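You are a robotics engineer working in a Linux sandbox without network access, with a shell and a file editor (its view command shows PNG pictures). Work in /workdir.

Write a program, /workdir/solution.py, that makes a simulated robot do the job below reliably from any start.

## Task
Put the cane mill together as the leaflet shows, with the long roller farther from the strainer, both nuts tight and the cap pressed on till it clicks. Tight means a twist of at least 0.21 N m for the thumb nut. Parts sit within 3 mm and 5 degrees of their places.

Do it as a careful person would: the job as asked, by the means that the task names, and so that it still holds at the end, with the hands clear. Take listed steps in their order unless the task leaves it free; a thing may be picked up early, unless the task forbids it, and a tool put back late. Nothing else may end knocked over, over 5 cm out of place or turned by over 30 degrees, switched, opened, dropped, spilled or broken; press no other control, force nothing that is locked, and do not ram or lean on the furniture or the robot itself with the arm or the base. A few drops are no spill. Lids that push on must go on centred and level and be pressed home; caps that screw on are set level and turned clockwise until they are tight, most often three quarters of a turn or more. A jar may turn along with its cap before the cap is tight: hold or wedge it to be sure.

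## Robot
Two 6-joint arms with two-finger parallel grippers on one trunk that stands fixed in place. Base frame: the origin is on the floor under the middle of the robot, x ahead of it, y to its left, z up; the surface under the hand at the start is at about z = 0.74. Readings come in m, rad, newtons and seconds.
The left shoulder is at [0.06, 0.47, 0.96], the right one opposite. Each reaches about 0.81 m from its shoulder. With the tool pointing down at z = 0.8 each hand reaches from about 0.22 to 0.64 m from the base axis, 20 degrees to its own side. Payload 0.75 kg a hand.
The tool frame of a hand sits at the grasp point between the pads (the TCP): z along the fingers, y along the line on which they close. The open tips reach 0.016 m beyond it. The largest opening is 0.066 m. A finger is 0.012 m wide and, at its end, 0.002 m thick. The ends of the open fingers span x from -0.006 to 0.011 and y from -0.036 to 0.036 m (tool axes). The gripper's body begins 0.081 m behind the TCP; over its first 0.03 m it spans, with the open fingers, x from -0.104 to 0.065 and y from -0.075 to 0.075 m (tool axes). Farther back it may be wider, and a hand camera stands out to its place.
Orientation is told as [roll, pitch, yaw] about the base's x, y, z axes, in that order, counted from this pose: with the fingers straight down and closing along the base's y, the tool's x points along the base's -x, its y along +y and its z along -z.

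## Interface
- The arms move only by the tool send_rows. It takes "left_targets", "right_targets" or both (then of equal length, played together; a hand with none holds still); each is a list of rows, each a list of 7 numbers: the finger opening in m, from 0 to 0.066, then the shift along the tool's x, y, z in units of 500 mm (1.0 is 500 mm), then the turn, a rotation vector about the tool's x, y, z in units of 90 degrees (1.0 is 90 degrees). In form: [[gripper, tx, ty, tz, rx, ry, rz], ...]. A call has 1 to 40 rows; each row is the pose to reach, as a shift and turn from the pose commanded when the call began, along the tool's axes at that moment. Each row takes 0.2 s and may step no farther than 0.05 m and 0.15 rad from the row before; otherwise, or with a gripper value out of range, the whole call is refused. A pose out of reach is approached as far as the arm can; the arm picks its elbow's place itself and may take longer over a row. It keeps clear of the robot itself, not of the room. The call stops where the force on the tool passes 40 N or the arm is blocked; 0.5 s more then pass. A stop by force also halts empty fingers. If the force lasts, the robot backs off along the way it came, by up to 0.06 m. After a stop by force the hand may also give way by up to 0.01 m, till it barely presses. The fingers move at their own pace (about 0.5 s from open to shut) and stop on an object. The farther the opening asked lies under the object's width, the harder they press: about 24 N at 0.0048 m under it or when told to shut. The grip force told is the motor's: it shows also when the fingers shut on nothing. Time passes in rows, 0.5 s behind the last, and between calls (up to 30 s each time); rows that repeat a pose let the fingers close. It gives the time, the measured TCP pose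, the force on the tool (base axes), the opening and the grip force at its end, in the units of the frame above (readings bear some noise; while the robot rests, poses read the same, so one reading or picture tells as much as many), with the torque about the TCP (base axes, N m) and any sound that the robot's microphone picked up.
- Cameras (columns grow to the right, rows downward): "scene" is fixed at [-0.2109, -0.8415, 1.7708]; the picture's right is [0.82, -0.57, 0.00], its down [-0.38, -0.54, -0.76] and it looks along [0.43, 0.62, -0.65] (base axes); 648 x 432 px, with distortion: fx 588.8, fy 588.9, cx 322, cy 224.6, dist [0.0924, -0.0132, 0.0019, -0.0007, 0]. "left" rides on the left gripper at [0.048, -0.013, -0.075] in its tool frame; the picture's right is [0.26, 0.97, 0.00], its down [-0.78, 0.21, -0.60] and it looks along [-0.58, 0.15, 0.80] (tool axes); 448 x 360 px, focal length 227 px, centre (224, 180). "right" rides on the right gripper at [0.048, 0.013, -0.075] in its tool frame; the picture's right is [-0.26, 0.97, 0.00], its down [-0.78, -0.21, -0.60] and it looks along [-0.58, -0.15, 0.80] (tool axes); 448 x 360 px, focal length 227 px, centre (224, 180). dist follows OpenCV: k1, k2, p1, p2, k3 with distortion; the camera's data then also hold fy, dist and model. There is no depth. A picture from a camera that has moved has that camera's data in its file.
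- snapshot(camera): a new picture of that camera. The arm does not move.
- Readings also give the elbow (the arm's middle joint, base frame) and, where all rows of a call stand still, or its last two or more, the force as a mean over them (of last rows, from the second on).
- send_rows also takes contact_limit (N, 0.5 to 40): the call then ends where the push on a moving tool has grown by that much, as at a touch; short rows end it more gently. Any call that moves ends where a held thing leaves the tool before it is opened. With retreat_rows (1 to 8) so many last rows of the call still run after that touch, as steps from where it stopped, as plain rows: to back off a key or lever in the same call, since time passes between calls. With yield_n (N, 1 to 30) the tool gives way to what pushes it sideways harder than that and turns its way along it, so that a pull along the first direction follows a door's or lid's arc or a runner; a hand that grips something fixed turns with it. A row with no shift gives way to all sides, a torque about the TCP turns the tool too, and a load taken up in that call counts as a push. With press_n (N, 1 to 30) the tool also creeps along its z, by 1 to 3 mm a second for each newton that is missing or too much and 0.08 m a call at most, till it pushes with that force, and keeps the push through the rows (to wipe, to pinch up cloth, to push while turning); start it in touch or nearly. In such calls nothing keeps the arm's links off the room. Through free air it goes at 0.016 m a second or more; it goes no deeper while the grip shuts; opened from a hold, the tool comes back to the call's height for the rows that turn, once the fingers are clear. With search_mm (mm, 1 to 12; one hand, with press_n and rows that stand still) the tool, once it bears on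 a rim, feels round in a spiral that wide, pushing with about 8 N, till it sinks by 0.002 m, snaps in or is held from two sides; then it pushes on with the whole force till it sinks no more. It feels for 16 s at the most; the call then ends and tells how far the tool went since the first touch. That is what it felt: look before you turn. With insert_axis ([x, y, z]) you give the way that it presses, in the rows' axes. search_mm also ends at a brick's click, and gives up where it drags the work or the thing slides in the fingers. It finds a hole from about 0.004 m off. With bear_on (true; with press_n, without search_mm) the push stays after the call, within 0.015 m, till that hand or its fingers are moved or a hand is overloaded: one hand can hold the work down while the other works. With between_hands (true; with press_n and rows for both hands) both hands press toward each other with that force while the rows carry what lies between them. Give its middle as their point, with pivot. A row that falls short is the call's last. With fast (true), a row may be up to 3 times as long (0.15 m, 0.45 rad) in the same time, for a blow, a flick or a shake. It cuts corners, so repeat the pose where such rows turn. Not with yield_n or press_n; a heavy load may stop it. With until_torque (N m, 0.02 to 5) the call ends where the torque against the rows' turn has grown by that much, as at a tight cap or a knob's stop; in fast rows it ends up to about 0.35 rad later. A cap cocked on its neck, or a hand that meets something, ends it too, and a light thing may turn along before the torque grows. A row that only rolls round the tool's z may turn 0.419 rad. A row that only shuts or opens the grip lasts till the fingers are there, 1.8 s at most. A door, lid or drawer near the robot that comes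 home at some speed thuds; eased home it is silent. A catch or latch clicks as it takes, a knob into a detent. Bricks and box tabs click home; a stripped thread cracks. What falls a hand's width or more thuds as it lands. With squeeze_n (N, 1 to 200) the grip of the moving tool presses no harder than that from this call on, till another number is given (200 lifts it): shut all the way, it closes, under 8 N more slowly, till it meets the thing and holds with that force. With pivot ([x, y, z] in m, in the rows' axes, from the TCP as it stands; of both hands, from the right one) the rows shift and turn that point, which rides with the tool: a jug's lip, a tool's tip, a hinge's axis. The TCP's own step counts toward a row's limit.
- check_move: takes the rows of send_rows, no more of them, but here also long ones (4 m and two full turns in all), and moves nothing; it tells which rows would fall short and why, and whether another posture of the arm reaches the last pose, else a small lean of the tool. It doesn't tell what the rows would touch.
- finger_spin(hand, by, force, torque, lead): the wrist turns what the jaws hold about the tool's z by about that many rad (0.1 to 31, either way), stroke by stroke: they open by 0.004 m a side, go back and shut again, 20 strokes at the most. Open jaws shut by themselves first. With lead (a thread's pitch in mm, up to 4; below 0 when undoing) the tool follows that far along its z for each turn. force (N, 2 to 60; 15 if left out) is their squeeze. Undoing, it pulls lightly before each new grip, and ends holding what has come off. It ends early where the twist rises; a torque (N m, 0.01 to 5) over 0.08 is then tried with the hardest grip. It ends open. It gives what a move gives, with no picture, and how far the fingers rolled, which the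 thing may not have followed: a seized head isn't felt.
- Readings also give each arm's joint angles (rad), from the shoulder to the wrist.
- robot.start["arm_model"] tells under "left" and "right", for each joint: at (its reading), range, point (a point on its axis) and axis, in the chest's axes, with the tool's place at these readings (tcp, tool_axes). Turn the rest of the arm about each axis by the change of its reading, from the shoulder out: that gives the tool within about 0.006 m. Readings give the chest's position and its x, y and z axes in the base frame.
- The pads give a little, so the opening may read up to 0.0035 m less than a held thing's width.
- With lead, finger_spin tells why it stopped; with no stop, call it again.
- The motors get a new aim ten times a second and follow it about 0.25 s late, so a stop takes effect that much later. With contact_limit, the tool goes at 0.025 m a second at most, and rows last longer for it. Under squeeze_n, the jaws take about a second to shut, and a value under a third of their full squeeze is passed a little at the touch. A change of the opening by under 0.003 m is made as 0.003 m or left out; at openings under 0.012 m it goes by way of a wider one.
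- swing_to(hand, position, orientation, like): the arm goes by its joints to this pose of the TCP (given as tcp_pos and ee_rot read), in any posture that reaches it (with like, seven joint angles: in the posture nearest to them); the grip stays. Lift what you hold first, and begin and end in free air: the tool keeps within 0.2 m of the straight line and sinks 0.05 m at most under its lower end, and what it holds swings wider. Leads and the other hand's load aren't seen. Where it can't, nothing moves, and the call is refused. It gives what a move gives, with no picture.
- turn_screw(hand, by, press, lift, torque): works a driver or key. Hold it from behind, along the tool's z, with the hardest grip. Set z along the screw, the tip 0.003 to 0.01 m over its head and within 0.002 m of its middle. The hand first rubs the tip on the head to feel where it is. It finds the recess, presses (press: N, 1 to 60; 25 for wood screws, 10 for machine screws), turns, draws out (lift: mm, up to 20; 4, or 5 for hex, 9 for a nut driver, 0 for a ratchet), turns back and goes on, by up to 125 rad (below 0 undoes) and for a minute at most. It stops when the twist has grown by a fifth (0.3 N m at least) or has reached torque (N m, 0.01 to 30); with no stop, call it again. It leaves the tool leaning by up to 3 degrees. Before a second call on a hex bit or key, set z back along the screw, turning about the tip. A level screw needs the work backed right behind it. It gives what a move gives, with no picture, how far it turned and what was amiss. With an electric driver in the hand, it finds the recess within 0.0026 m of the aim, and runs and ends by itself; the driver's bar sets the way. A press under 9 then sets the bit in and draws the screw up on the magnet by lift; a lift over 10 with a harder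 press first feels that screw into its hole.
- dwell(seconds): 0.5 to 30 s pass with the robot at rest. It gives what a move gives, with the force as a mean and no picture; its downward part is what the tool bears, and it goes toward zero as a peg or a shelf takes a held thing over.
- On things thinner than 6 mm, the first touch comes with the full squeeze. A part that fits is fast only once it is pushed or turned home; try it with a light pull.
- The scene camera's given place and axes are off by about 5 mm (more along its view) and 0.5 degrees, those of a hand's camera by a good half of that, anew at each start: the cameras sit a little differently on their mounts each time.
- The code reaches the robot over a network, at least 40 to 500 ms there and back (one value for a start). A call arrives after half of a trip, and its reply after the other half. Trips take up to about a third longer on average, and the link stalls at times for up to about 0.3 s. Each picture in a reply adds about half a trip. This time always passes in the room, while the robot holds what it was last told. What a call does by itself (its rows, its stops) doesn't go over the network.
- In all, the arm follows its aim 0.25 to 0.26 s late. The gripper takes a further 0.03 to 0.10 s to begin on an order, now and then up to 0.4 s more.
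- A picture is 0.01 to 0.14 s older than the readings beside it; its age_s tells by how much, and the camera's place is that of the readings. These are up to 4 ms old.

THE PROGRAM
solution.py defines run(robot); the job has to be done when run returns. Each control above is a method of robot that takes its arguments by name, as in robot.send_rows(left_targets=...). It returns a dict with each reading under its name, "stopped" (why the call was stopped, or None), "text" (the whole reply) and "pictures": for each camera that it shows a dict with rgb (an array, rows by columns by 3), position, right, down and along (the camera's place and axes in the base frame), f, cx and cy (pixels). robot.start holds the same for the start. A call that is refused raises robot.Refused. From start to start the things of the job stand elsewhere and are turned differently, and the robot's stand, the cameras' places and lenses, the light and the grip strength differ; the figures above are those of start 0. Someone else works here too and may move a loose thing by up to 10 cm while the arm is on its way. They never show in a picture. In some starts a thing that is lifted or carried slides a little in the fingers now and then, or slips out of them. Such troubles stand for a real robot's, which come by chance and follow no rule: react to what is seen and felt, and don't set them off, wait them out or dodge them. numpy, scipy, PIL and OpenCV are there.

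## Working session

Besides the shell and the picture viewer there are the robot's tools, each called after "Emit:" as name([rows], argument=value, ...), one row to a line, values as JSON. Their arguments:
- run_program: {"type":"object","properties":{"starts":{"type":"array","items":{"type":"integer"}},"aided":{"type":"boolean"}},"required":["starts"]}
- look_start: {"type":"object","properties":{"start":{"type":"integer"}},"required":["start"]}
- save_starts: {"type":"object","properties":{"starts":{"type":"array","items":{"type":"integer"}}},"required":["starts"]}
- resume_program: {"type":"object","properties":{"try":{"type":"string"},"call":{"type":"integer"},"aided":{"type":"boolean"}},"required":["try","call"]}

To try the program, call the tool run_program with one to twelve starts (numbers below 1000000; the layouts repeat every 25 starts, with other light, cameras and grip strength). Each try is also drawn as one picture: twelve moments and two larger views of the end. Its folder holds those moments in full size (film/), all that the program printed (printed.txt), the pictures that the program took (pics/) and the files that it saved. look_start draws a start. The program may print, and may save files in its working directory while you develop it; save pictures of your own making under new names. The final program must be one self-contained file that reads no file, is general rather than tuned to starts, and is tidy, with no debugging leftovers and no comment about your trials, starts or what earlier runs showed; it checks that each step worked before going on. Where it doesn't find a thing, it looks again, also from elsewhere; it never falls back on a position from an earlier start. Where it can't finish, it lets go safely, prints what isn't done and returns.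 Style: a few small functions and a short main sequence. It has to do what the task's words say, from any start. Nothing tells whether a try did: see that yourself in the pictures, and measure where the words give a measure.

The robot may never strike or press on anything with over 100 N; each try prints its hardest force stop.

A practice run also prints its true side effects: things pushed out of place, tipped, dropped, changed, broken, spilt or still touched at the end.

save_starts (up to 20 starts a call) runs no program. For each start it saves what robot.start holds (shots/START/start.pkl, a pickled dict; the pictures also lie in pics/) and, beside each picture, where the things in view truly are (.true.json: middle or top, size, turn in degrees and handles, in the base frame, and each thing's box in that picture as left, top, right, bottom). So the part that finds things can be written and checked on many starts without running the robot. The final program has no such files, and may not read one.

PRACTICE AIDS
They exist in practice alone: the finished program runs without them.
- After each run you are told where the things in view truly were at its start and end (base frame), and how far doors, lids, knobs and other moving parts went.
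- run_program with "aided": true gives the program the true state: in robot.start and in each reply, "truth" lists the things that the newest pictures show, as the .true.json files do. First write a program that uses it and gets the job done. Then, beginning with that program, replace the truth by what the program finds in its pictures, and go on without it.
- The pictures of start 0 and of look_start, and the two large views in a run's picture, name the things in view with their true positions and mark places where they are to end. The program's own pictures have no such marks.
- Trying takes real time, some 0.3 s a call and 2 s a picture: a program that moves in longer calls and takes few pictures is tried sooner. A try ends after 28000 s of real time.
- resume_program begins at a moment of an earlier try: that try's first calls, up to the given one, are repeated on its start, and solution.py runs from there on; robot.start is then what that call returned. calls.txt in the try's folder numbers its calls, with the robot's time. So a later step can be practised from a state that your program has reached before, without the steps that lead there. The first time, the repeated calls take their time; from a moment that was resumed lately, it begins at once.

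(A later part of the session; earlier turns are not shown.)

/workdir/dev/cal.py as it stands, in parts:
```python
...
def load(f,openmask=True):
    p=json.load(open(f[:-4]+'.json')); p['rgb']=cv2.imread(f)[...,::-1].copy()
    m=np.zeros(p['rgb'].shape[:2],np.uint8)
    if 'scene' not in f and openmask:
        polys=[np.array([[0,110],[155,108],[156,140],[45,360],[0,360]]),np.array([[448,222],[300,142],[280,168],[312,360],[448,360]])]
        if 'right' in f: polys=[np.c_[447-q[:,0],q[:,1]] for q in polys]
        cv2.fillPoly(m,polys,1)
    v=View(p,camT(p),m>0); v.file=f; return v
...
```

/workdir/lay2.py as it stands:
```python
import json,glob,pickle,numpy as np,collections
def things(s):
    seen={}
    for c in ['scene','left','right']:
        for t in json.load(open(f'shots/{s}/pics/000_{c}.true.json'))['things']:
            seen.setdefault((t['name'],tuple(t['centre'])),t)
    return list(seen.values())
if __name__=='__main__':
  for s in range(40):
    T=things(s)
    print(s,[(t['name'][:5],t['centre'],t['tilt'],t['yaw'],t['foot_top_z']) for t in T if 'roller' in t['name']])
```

```bash
cd /workdir
cat dev/layouts.py dev/lying.py dev/slips.py; python dev/slips.py 2>&1 | tail -12 | cut -c1-250; python - <<'EOF'
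import pickle,glob,numpy as np
for f in sorted(glob.glob('/workdir/runs/0[012]*/log.pkl')):
    L=pickle.load(open(f,'rb')); prev=None
    known=[]
    for i,(n,k,r) in enumerate(L):
        if 'left_tcp_pos' in r: tcp=np.array([r['left_tcp_pos'],r['right_tcp_pos']])
        T=r.get('truth')
        if not T: continue
        if prev and [t['name'] for t in prev]==[t['name'] for t in T]:
            for a,b in zip(prev,T):
                d=np.linalg.norm(np.array(a['centre'])-b['centre'])
                if d>.012 and abs(a['centre'][2]-b['centre'][2])<.003 and a['centre'][2]<.83 and np.linalg.norm(tcp-b['centre'],axis=1).min()>.045 and n!='snapshot':
                    print(f[14:24],i,b['name'],a['centre'],b['centre'],a['yaw'],b['yaw'],b.get('tilt'),'tcp',np.round(tcp[np.linalg.norm(tcp-a['centre'],axis=1).argmin()]-a['centre'],2))
        prev=T
EOF
python - <<'EOF'
import json,glob,numpy as np
for s in (5,11,12,18,21,24):
    for f in glob.glob(f'/workdir/shots/{s}/pics/*.true.json'):
        T=json.load(open(f)); T=T if isinstance(T,list) else T.get('things',T)
        for t in T:
            if 'roller' in t['name'] and t.get('tilt',0)>3 and 'scene' in f: print(s,t)
EOF
```

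```text
import sys; sys.path.insert(0,'/workdir')
from lay2 import *
def layout(s):
    T=things(s)
    if s+25<40:
        for t in things(s+25):
            if not any(u['name']==t['name'] and np.linalg.norm(np.subtract(u['centre'],t['centre']))<.01 for u in T): T.append(t)
    return T
if __name__=='__main__':
  for s in range(25):
    T=layout(s); b=[t for t in T if 'base' in t['name']]
    L=np.array([.06,.47]);R=np.array([.06,-.47])
    d=lambda p:(np.linalg.norm(p[:2]-L),np.linalg.norm(p[:2]-R))
    far=[(t['name'].split()[-1][:5],'%.2f/%.2f'%d(np.array(t['centre']))) for t in T if min(d(np.array(t['centre'])))>.62 and 'base' not in t['name'] and 'leaf' not in t['name']]
    m=np.array(b[0]['centre'][:2])+[.018,0] if b else np.zeros(2)
    print(s,m.round(2),'L %.2f R %.2f'%d(m),len(T),far)
import cv2,numpy as np,json,glob
out=[]
for s in range(40):
  for c in('left','right','scene'):
    T=json.load(open(f'shots/{s}/pics/000_{c}.true.json'))['things']
    for t in T:
        if 'roller' in t['name'] and 'holder' not in t['name'] and t['tilt']>3 and 'box' in t:
            b=t['box']; out.append((max(b[2]-b[0],b[3]-b[1]),s,c,b,t))
out.sort(key=lambda t:-t[0]); ims=[]; seen=set()
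for _,s,c,b,t in out:
    key=(s%25,t['name'])
    if key not in seen: print(s,c,t['name'],t['centre'],t['yaw'],t['tilt'],t['foot_top_z'],[ (u['name'][:6],u['centre'][:2]) for u in json.load(open(f'shots/{s}/pics/000_{c}.true.json'))['things'] if 'holder' in u['name'] or 'base' in u['name']])
    if (key,c=='scene') in seen: continue
    seen|={key,(key,c=='scene')}
    a=cv2.imread(f'shots/{s}/pics/000_{c}.png'); n=int(max(_*1.5,80)); a=cv2.resize(cv2.getRectSubPix(a,(n,n),((b[0]+b[2])/2,(b[1]+b[3])/2)),(300,300),interpolation=cv2.INTER_CUBIC); cv2.putText(a,f'{s}{c}',(3,12),0,.5,(0,0,255)); ims.append(a)
ims=(ims+[0*ims[0]]*12)[:12]
cv2.imwrite('v/a.png',np.vstack([np.hstack(ims[i:i+4]) for i in (0,4,8)]))
import pickle,glob
for f in sorted(glob.glob('runs/*/log.pkl')):
    try: L=pickle.load(open(f,'rb'))
    except Exception as e: continue
    grabs=0; held=False
    for i,(n,k,r) in enumerate(L):
        if n=='send_rows':
            side='left' if 'left_targets' in k else 'right'; rows=k[side+'_targets']
            h=rows[-1][0]==0
            if h and not held: grabs+=1; t0=r['time_s']
            held=h
            if r.get('stopped') and 'left the tool' in r['stopped']: print('   ',f,i,r['stopped'][:60],'grab',grabs,'after',round(r['time_s']-t0,1),r[side+'_tcp_pos'],len(rows))
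    print(f,grabs,end='; ')
runs/004_start0/log.pkl 0; runs/005_start0/log.pkl 0; runs/006_start0/log.pkl 2; runs/006_start1/log.pkl 0; runs/006_start8/log.pkl 0; runs/007_start0/log.pkl 3;     runs/008_start0/log.pkl 64 stopped in row 8 (left hand): the held thing left the too
runs/008_start0/log.pkl 2; runs/009_start0/log.pkl 6; runs/010_start0/log.pkl 0; runs/010_start1/log.pkl 0; runs/011_start0/log.pkl 4; runs/012_start0/log.pkl 1; runs/013_start0/log.pkl 1; runs/014_start0/log.pkl 2; runs/014_start1/log.pkl 2; runs/01
runs/018_start1/log.pkl 1; runs/019_start0/log.pkl 1;     runs/020_start0/log.pkl 48 stopped in row 8 (left hand): the held thing left the tool;  grab 1 after 154.8 [0.5369, 0.6475, 0.7946] 9
runs/020_start0/log.pkl 1; runs/021_start0/log.pkl 0; runs/021_start1/log.pkl 0; runs/021_start2/log.pkl 0; runs/021_start3/log.pkl 0; runs/021_start4/log.pkl 0; runs/021_start6/log.pkl 0; runs/021_start7/log.pkl 0; runs/021_start8/log.pkl 0; runs/02
runs/022_start6/log.pkl 2; runs/023_start0/log.pkl 4; runs/024_start0/log.pkl 1; runs/025_start0/log.pkl 1;     runs/026_start0/log.pkl 84 stopped in row 9 (left hand): the held thing left the tool;  grab 2 after 18.7 [0.4684, -0.0186, 0.8646] 13
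runs/026_start0/log.pkl 2; runs/026_start4/log.pkl 4; runs/026_start6/log.pkl 9; runs/027_start6/log.pkl 1; runs/028_start6/log.pkl 1; runs/029_start6/log.pkl 0; runs/030_start6/log.pkl 6; runs/031_start6/log.pkl 2; runs/032_start6/log.pkl 1;     run
    runs/033_start6/log.pkl 179 stopped in row 30 (right hand): the held thing left the tool grab 32 after 8.1 [0.4715, -0.0841, 0.9276] 32
runs/033_start6/log.pkl 34; runs/034_start4/log.pkl 0; runs/035_start6/log.pkl 3; runs/036_start6/log.pkl 3; 
005_start0 2 bronze bush [0.314, -0.17, 0.75] [0.296, -0.121, 0.75] 37.0 35.0 0 tcp [0.01 0.01 0.05]
008_start0 64 bronze bush [0.309, 0.099, 0.75] [0.316, 0.088, 0.75] -133.0 -136.0 0 tcp [0.01 0.   0.11]
014_start1 71 bronze bush [0.348, 0.16, 0.75] [0.349, 0.123, 0.75] -15.0 86.0 0 tcp [0.01 0.01 0.03]
015_start1 79 bronze bush [0.379, 0.157, 0.75] [0.358, 0.193, 0.75] -30.0 -139.0 0 tcp [0.01 0.   0.02]
017_start0 64 bronze bush [0.26, 0.181, 0.75] [0.262, 0.239, 0.75] 149.0 149.0 0 tcp [0.   0.   0.07]
018_start1 4 juice strainer [0.474, -0.072, 0.792] [0.484, -0.064, 0.792] 15.0 19.0 0 tcp [0.04 0.15 0.1 ]
023_start0 50 thumb nut [0.598, -0.006, 0.748] [0.546, 0.106, 0.748] -81.0 104.0 0 tcp [-0.13 -0.02  0.15]
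025_start0 15 long roller [0.67, 0.027, 0.764] [0.661, 0.015, 0.764] -127.0 -127.0 90 tcp [-0.2  -0.05  0.15]
5 {'name': 'short roller', 'centre': [0.493, 0.216, 0.764], 'size': [0.048, 0.048, 0.128], 'yaw': -108.0, 'tilt': 90, 'foot_top_z': [0.736, 0.791], 'box': [151, 295, 160, 314]}
11 {'name': 'long roller', 'centre': [0.546, 0.042, 0.787], 'size': [0.048, 0.048, 0.155], 'yaw': 166.0, 'tilt': 65, 'foot_top_z': [0.73, 0.844], 'box': [311, 162, 335, 188]}
12 {'name': 'short roller', 'centre': [0.356, 0.21, 0.775], 'size': [0.048, 0.048, 0.128], 'yaw': 92.0, 'tilt': 90, 'foot_top_z': [0.742, 0.807], 'box': [272, 268, 325, 295]}
18 {'name': 'long roller', 'centre': [0.535, 0.393, 0.764], 'size': [0.048, 0.048, 0.155], 'yaw': 6.0, 'tilt': 90, 'foot_top_z': [0.736, 0.791], 'box': [195, 323, 225, 402]}
18 {'name': 'short roller', 'centre': [0.593, 0.035, 0.764], 'size': [0.048, 0.048, 0.128], 'yaw': -172.0, 'tilt': 90, 'foot_top_z': [0.736, 0.791], 'box': [212, 207, 234, 246]}
21 {'name': 'long roller', 'centre': [0.511, 0.283, 0.764], 'size': [0.048, 0.048, 0.155], 'yaw': -109.0, 'tilt': 90, 'foot_top_z': [0.73, 0.798], 'box': [238, 176, 271, 196]}
24 {'name': 'long roller', 'centre': [0.546, 0.103, 0.783], 'size': [0.048, 0.048, 0.155], 'yaw': -77.0, 'tilt': 70, 'foot_top_z': [0.732, 0.834], 'box': [214, 248, 240, 280]}
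```

```bash
cd /workdir && ls && wc -l src/*.py dev/*.py
```

```text
build.py
d.sh
dev
lay.py
lay2.py
pics
plot.py
runs
shots
solution.py
src
start0
v
    94 src/a_geom.py
    94 src/b_shape.py
    57 src/c_parts.py
   132 src/d_fit.py
   109 src/e_kin.py
    89 src/e_room.py
   181 src/f_arm.py
    88 src/g_plan.py
    46 src/h_calib.py
    89 src/i_cell.py
   126 src/k_hold.py
   119 src/m_steps.py
    86 src/n_nuts.py
    50 dev/aid.py
    18 dev/an1.py
    15 dev/an2.py
    29 dev/an3.py
    10 dev/an4.py
    13 dev/an5.py
    21 dev/ba.py
    48 dev/cal.py
     1 dev/cal0.py
    13 dev/cal2.py
    35 dev/cal3.py
    28 dev/cbase.py
    17 dev/cbase2.py
   132 dev/cell0.py
   176 dev/cell1.py
    27 dev/cfing.py
    21 dev/cfing2.py
    18 dev/cgrip.py
    23 dev/cgrip2.py
     7 dev/close.py
    10 dev/close2.py
    46 dev/cparts.py
    16 dev/cparts2.py
    13 dev/fine.py
    22 dev/fine2.py
    14 dev/fm.py
    13 dev/fm2.py
   127 dev/gba.py
    18 dev/goalside.py
    16 dev/layouts.py
    16 dev/lean1.py
    17 dev/lying.py
    18 dev/mont.py
     9 dev/path.py
    22 dev/play.py
    43 dev/rec.py
    13 dev/slips.py
     4 dev/src.py
    17 dev/stiff.py
     9 dev/tilt.py
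     6 dev/tpl.py
    19 dev/tplan.py
    12 dev/vw.py
    17 dev/world.py
    16 dev/x10.py
    23 dev/x11.py
    18 dev/x12.py
    10 dev/x13.py
    11 dev/x14.py
    18 dev/x15.py
    16 dev/x16.py
    11 dev/x17.py
    23 dev/x18.py
     8 dev/x19.py
    18 dev/x2.py
    36 dev/x3.py
    36 dev/x4.py
    35 dev/x5.py
    14 dev/x6.py
    20 dev/x7.py
    15 dev/x8.py
     4 dev/x9.py
    83 dev/xlib.py
  2944 total
```

```bash
cd /workdir && cat src/a_geom.py src/b_shape.py src/c_parts.py
```

```text
import functools
import itertools

import cv2
import numpy as np
from scipy.spatial.transform import Rotation


class Setback(Exception):
    """A step did not go as meant."""


# ---------------------------------------------------------------- poses
# Poses are 4 x 4 matrices; lengths are in metres unless a name or a comment says mm.

MM = 1e-3
TABLE_Z = 0.74
UP = np.array([0.0, 0.0, 1.0])
FINGERS_DOWN = np.diag([-1.0, 1.0, -1.0])


def rot(vector):
    return cv2.Rodrigues(np.asarray(vector, float))[0]


def about(axis, angles):
    """Rotations about the x, y or z axis."""
    R = np.tile(np.eye(3), np.shape(angles) + (1, 1))
    i, j = (axis + 1) % 3, (axis + 2) % 3
    R[..., i, i] = R[..., j, j] = np.cos(angles)
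    R[..., j, i], R[..., i, j] = np.sin(angles), -np.sin(angles)
    return R


def rotvec(matrix):
    return Rotation.from_matrix(matrix[:3, :3]).as_rotvec()


def pose(position=(0, 0, 0), rotation=None, yaw=0.0):
    T = np.eye(4)
    T[:3, :3] = rot(UP * yaw) if rotation is None else rotation
    T[:3, 3] = position
    return T


def inverse(T):
    return pose(-T[:3, :3].T @ T[:3, 3], T[:3, :3].T)


def apply(T, points):
    return np.asarray(points, float) @ T[:3, :3].T + T[:3, 3]


def moved(T, shift=(0, 0, 0), turn=(0, 0, 0)):
    """T shifted, and turned about its own origin, along the world's axes."""
    return pose(T[:3, 3] + shift, rot(turn) @ T[:3, :3])


def difference(A, B):
    """The shift and turn that bring pose B to pose A."""
    return np.r_[A[:3, 3] - B[:3, 3], rotvec(A[:3, :3] @ B[:3, :3].T)]


def raised(T, height):
    T = T.copy()
    T[..., 2, 3] += height
    return T


def aimed(heading, tilt):
    """The tool's axes when it leans by tilt toward the heading and its fingers close level."""
    return about(2, heading) @ about(1, -tilt) @ FINGERS_DOWN


def unit(v):
    return v / np.maximum(np.linalg.norm(v, axis=-1, keepdims=True), 1e-12)


def shortest_turn(a, b):
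    return unit(np.cross(a, b)) * np.arccos(np.clip(a @ b, -1, 1))


def wrap(angle, period=2 * np.pi):
    return (angle + period / 2) % period - period / 2


def yaw_of(T):
    return np.arctan2(T[1, 0] - T[0, 1], T[0, 0] + T[1, 1])


def tilt_of(T):
    return np.arccos(np.clip(T[2, 2], -1, 1))


# ---------------------------------------------------------------- shapes

class Shape:
    """Edges, each with the normals of the two faces that meet there, and convex solids."""
    PLANES = 14

    def __init__(self, edges=None, solids=None):
        self.edges = np.zeros((0, 4, 3)) if edges is None else edges
        self.solids = np.zeros((0, self.PLANES, 4)) if solids is None else solids

    def __add__(self, other):
        return Shape(np.r_[self.edges, other.edges], np.r_[self.solids, other.solids])

    def at(self, T):
        edges = self.edges @ T[:3, :3].T
        edges[:, :2] += T[:3, 3]
        return Shape(edges, self.solids @ inverse(T))

    def shifted(self, x=0, y=0, z=0):
        return self.at(pose(np.array([x, y, z]) * MM))

    def blind(self):
        """The same solids without edges: they hide things but are not looked for."""
        return Shape(solids=self.solids)


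def polygon(n, phase=0.0):
    angles = phase + 2 * np.pi * np.arange(n) / n
    return np.c_[np.cos(angles), np.sin(angles)]


def rectangle(x0, x1, y0, y1):
    return np.array([[x0, y0], [x1, y0], [x1, y1], [x0, y1]], float)


def faces(outline, levels):
    rings = np.array([np.c_[outline * scale, np.full(len(outline), z)] for scale, z in levels]) * MM
    along = np.roll(rings, -1, 1) - rings
    return rings, unit(np.cross(along[:-1] + along[1:], rings[1:] - rings[:-1]))


def loft(outline, levels, solid=True):
    """An outline (mm) drawn at each (scale, height), from the bottom up."""
    rings, sides = faces(outline, levels)
    lid = np.tile(UP, (1, len(outline), 1))
    normals = np.r_[-lid, sides, lid]
    around = np.stack([rings, np.roll(rings, -1, 1), normals[:-1], normals[1:]], 2)
    upward = np.stack([rings[:-1], rings[1:], np.roll(sides, 1, 1), sides], 2)
    shape = Shape(np.r_[around.reshape(-1, 4, 3), upward.reshape(-1, 4, 3)])
    if solid:
        rings, sides = faces(outline[::max(1, len(outline) // 12)], levels)
        for low, high, side in zip(rings[:-1], rings[1:], sides):
            if high[0, 2] > low[0, 2]:
                planes = np.r_[np.c_[side, -np.sum(side * low, 1)], [[0, 0, -1, low[0, 2]], [0, 0, 1, -high[0, 2]]]]
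                shape += Shape(solids=np.resize(planes, (1, Shape.PLANES, 4)))
    return shape


def turned(*levels):
    """A body of revolution from (radius, height) pairs."""
    return loft(polygon(36), levels)


def block(x0, x1, y0, y1, z0, z1):
    return loft(rectangle(x0, x1, y0, y1), [(1, z0), (1, z1)])


def mouth(outline, z):
    """The rim of a hole in a face that looks up."""
    ring = np.c_[outline, np.full(len(outline), z)] * MM
    up = np.tile(UP, (len(ring), 1))
    return Shape(np.stack([ring, np.roll(ring, -1, 0), up, -up], 1))


def bore(radius, z):
    return mouth(polygon(24) * radius, z)


def hidden(solids, eye, points, margin=0.0007):
    """Whether a solid stands between the eye and each point."""
    covered = np.zeros(len(points), bool)
    rays = (points - eye).astype(np.float32)
    end = 1 - margin / np.linalg.norm(rays, axis=1)
    for planes in solids.astype(np.float32):
        gap = (planes[:, :3] @ eye.astype(np.float32) + planes[:, 3] + 0.0002)[:, None]
        rate = planes[:, :3] @ rays.T
        with np.errstate(divide="ignore", invalid="ignore"):
            t = -gap / rate
        enter = np.where(rate < 0, t, 0).max(0)
        leave = np.minimum(np.where(rate >= 0, t, 1).min(0), end)
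        covered |= enter < leave
    return covered


# ---------------------------------------------------------------- the mill and its parts (mm)

def square(half):
    return rectangle(-half, half, -half, half)


def star(n, radii, phases):
    angles = (np.arange(n)[:, None] + phases) * 2 * np.pi / n
    return np.c_[(radii * np.cos(angles)).ravel(), (radii * np.sin(angles)).ravel()]


def pair(shape, y):
    return shape.shifted(y=y) + shape.shifted(y=-y)


def toward_robot(shape, y, z):
    return shape.at(pose([0, y * MM, z * MM], rot([0, -np.pi / 2, 0])))


def roller_shape(square_end):
    return (turned((7.0, 0), (7.8, 1), (7.8, 17.1), (23.7, 17.1), (23.7, 77.3), (22.6, 82.2),
                   (7.8, 82.2), (7.8, 106.7))
            + loft(square(5.1), [(1, 106.7), (1, square_end)]))


SEAT_Y, POST_Y, DECK = 27, 92.1, 43.4
TRAY = rectangle(-74.5, 57.8, -115.2, 115.2)
BASE = (loft(TRAY, [(1, 4.6), (1, 38.4)]) + loft(TRAY, [(1, 38.4), (1, DECK)]).blind()
        + loft(TRAY, [(1, 38.4), (1, 48.7)], solid=False)
        + (block(-74.5, -72.5, -115.2, 115.2, DECK, 48.7) + block(55.8, 57.8, -115.2, 115.2, DECK, 48.7)
           + pair(block(-74.5, 57.8, -1, 1, DECK, 48.7), 114.2)).blind()
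        + bore(16.9, DECK).shifted(-46.2, -71.9) + toward_robot(turned((4.7, 74.5), (4.7, 96.2)), -71.9, 29.6)
        + pair(turned((19, DECK), (19, 57.7)) + bore(13.4, 57.7), SEAT_Y)
        + pair(turned((2.8, DECK), (2.8, 56.5), (1.4, 58.5)).shifted(-51), 27)
        + pair(turned((8.9, DECK), (8.9, 135.8), (3.8, 135.8), (3.8, 159.8), (2.8, 160.8)), POST_Y))
SHAPES = {
    "bush": (turned((10, 0), (11.7, 2), (11.7, 10.7), (15.7, 10.7), (15.7, 17.8), (15.4, 18.5), (15, 19))
             + bore(8.8, 19)),
    "strainer": (turned((13.8, 0), (16.7, 11.8), (20.5, 11.8), (20.5, 14.3)) + bore(14.7, 14.3)
                 + turned((6, 25.9), (6, 38.6), (5, 39.6))),
    "long roller": roller_shape(144.7) + turned((2.5, 144.7), (2.5, 155.2)),
    "short roller": roller_shape(127.3),
    "guide": (block(-13, 17.1, -36.9, 36.9, 0, 5.2) + block(13.4, 17.1, -25.8, 25.8, 5.2, 79.5)
              + pair(bore(3.6, 5.2), 27) + toward_robot(turned((16.8, -13.4), (20.2, 3)), 0, 54.3)),
    "bridge": block(-23.9, 23.9, -109.7, 109.7, 0, 10.6) + pair(bore(11.7, 10.6), 26.9) + pair(bore(4.6, 10.6), 91.9),
    "nut": (loft(star(10, [14.5, 15.4], [0, 0.5]), [(1, 5.8), (1, 16)], solid=False)
            + turned((7, 0), (7, 5.8), (14.4, 5.8), (14.4, 16)).blind() + bore(4.2, 16)),
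    "gear": (loft(star(12, [21.5, 30.3, 30.3, 21.5], [-0.32, -0.094, 0.094, 0.32]), [(1, 0), (1, 9.8)], solid=False)
             + turned((22, 0), (22, 9.8)).blind() + turned((13, 9.8), (13, 21.8)) + mouth(square(5.7), 21.8)),
    "crank": (turned((13.2, 0), (13.2, 15.7)) + mouth(square(5.6), 15.7) + block(12, 113, -8.3, 8.3, 0, 7.4)
              + turned((6.6, 7.4), (10.6, 10.1), (10.6, 50.2), (6.9, 57.3)).shifted(106.9)),
    "cap": turned((12.2, 0), (12.2, 15.2), (10.4, 16.5)),
}

SHAFT_ENDS = {"long roller": loft(square(5.1), [(1, 106.7), (1, 144.7)]) + turned((2.5, 144.7), (2.5, 155.2)),
              "short roller": loft(square(5.1), [(1, 106.7), (1, 127.3)])}
STAND = block(0, 168, -790, 790, 740, 843) + pair(turned((100, 843), (100, 1000)).shifted(60), 470)
```

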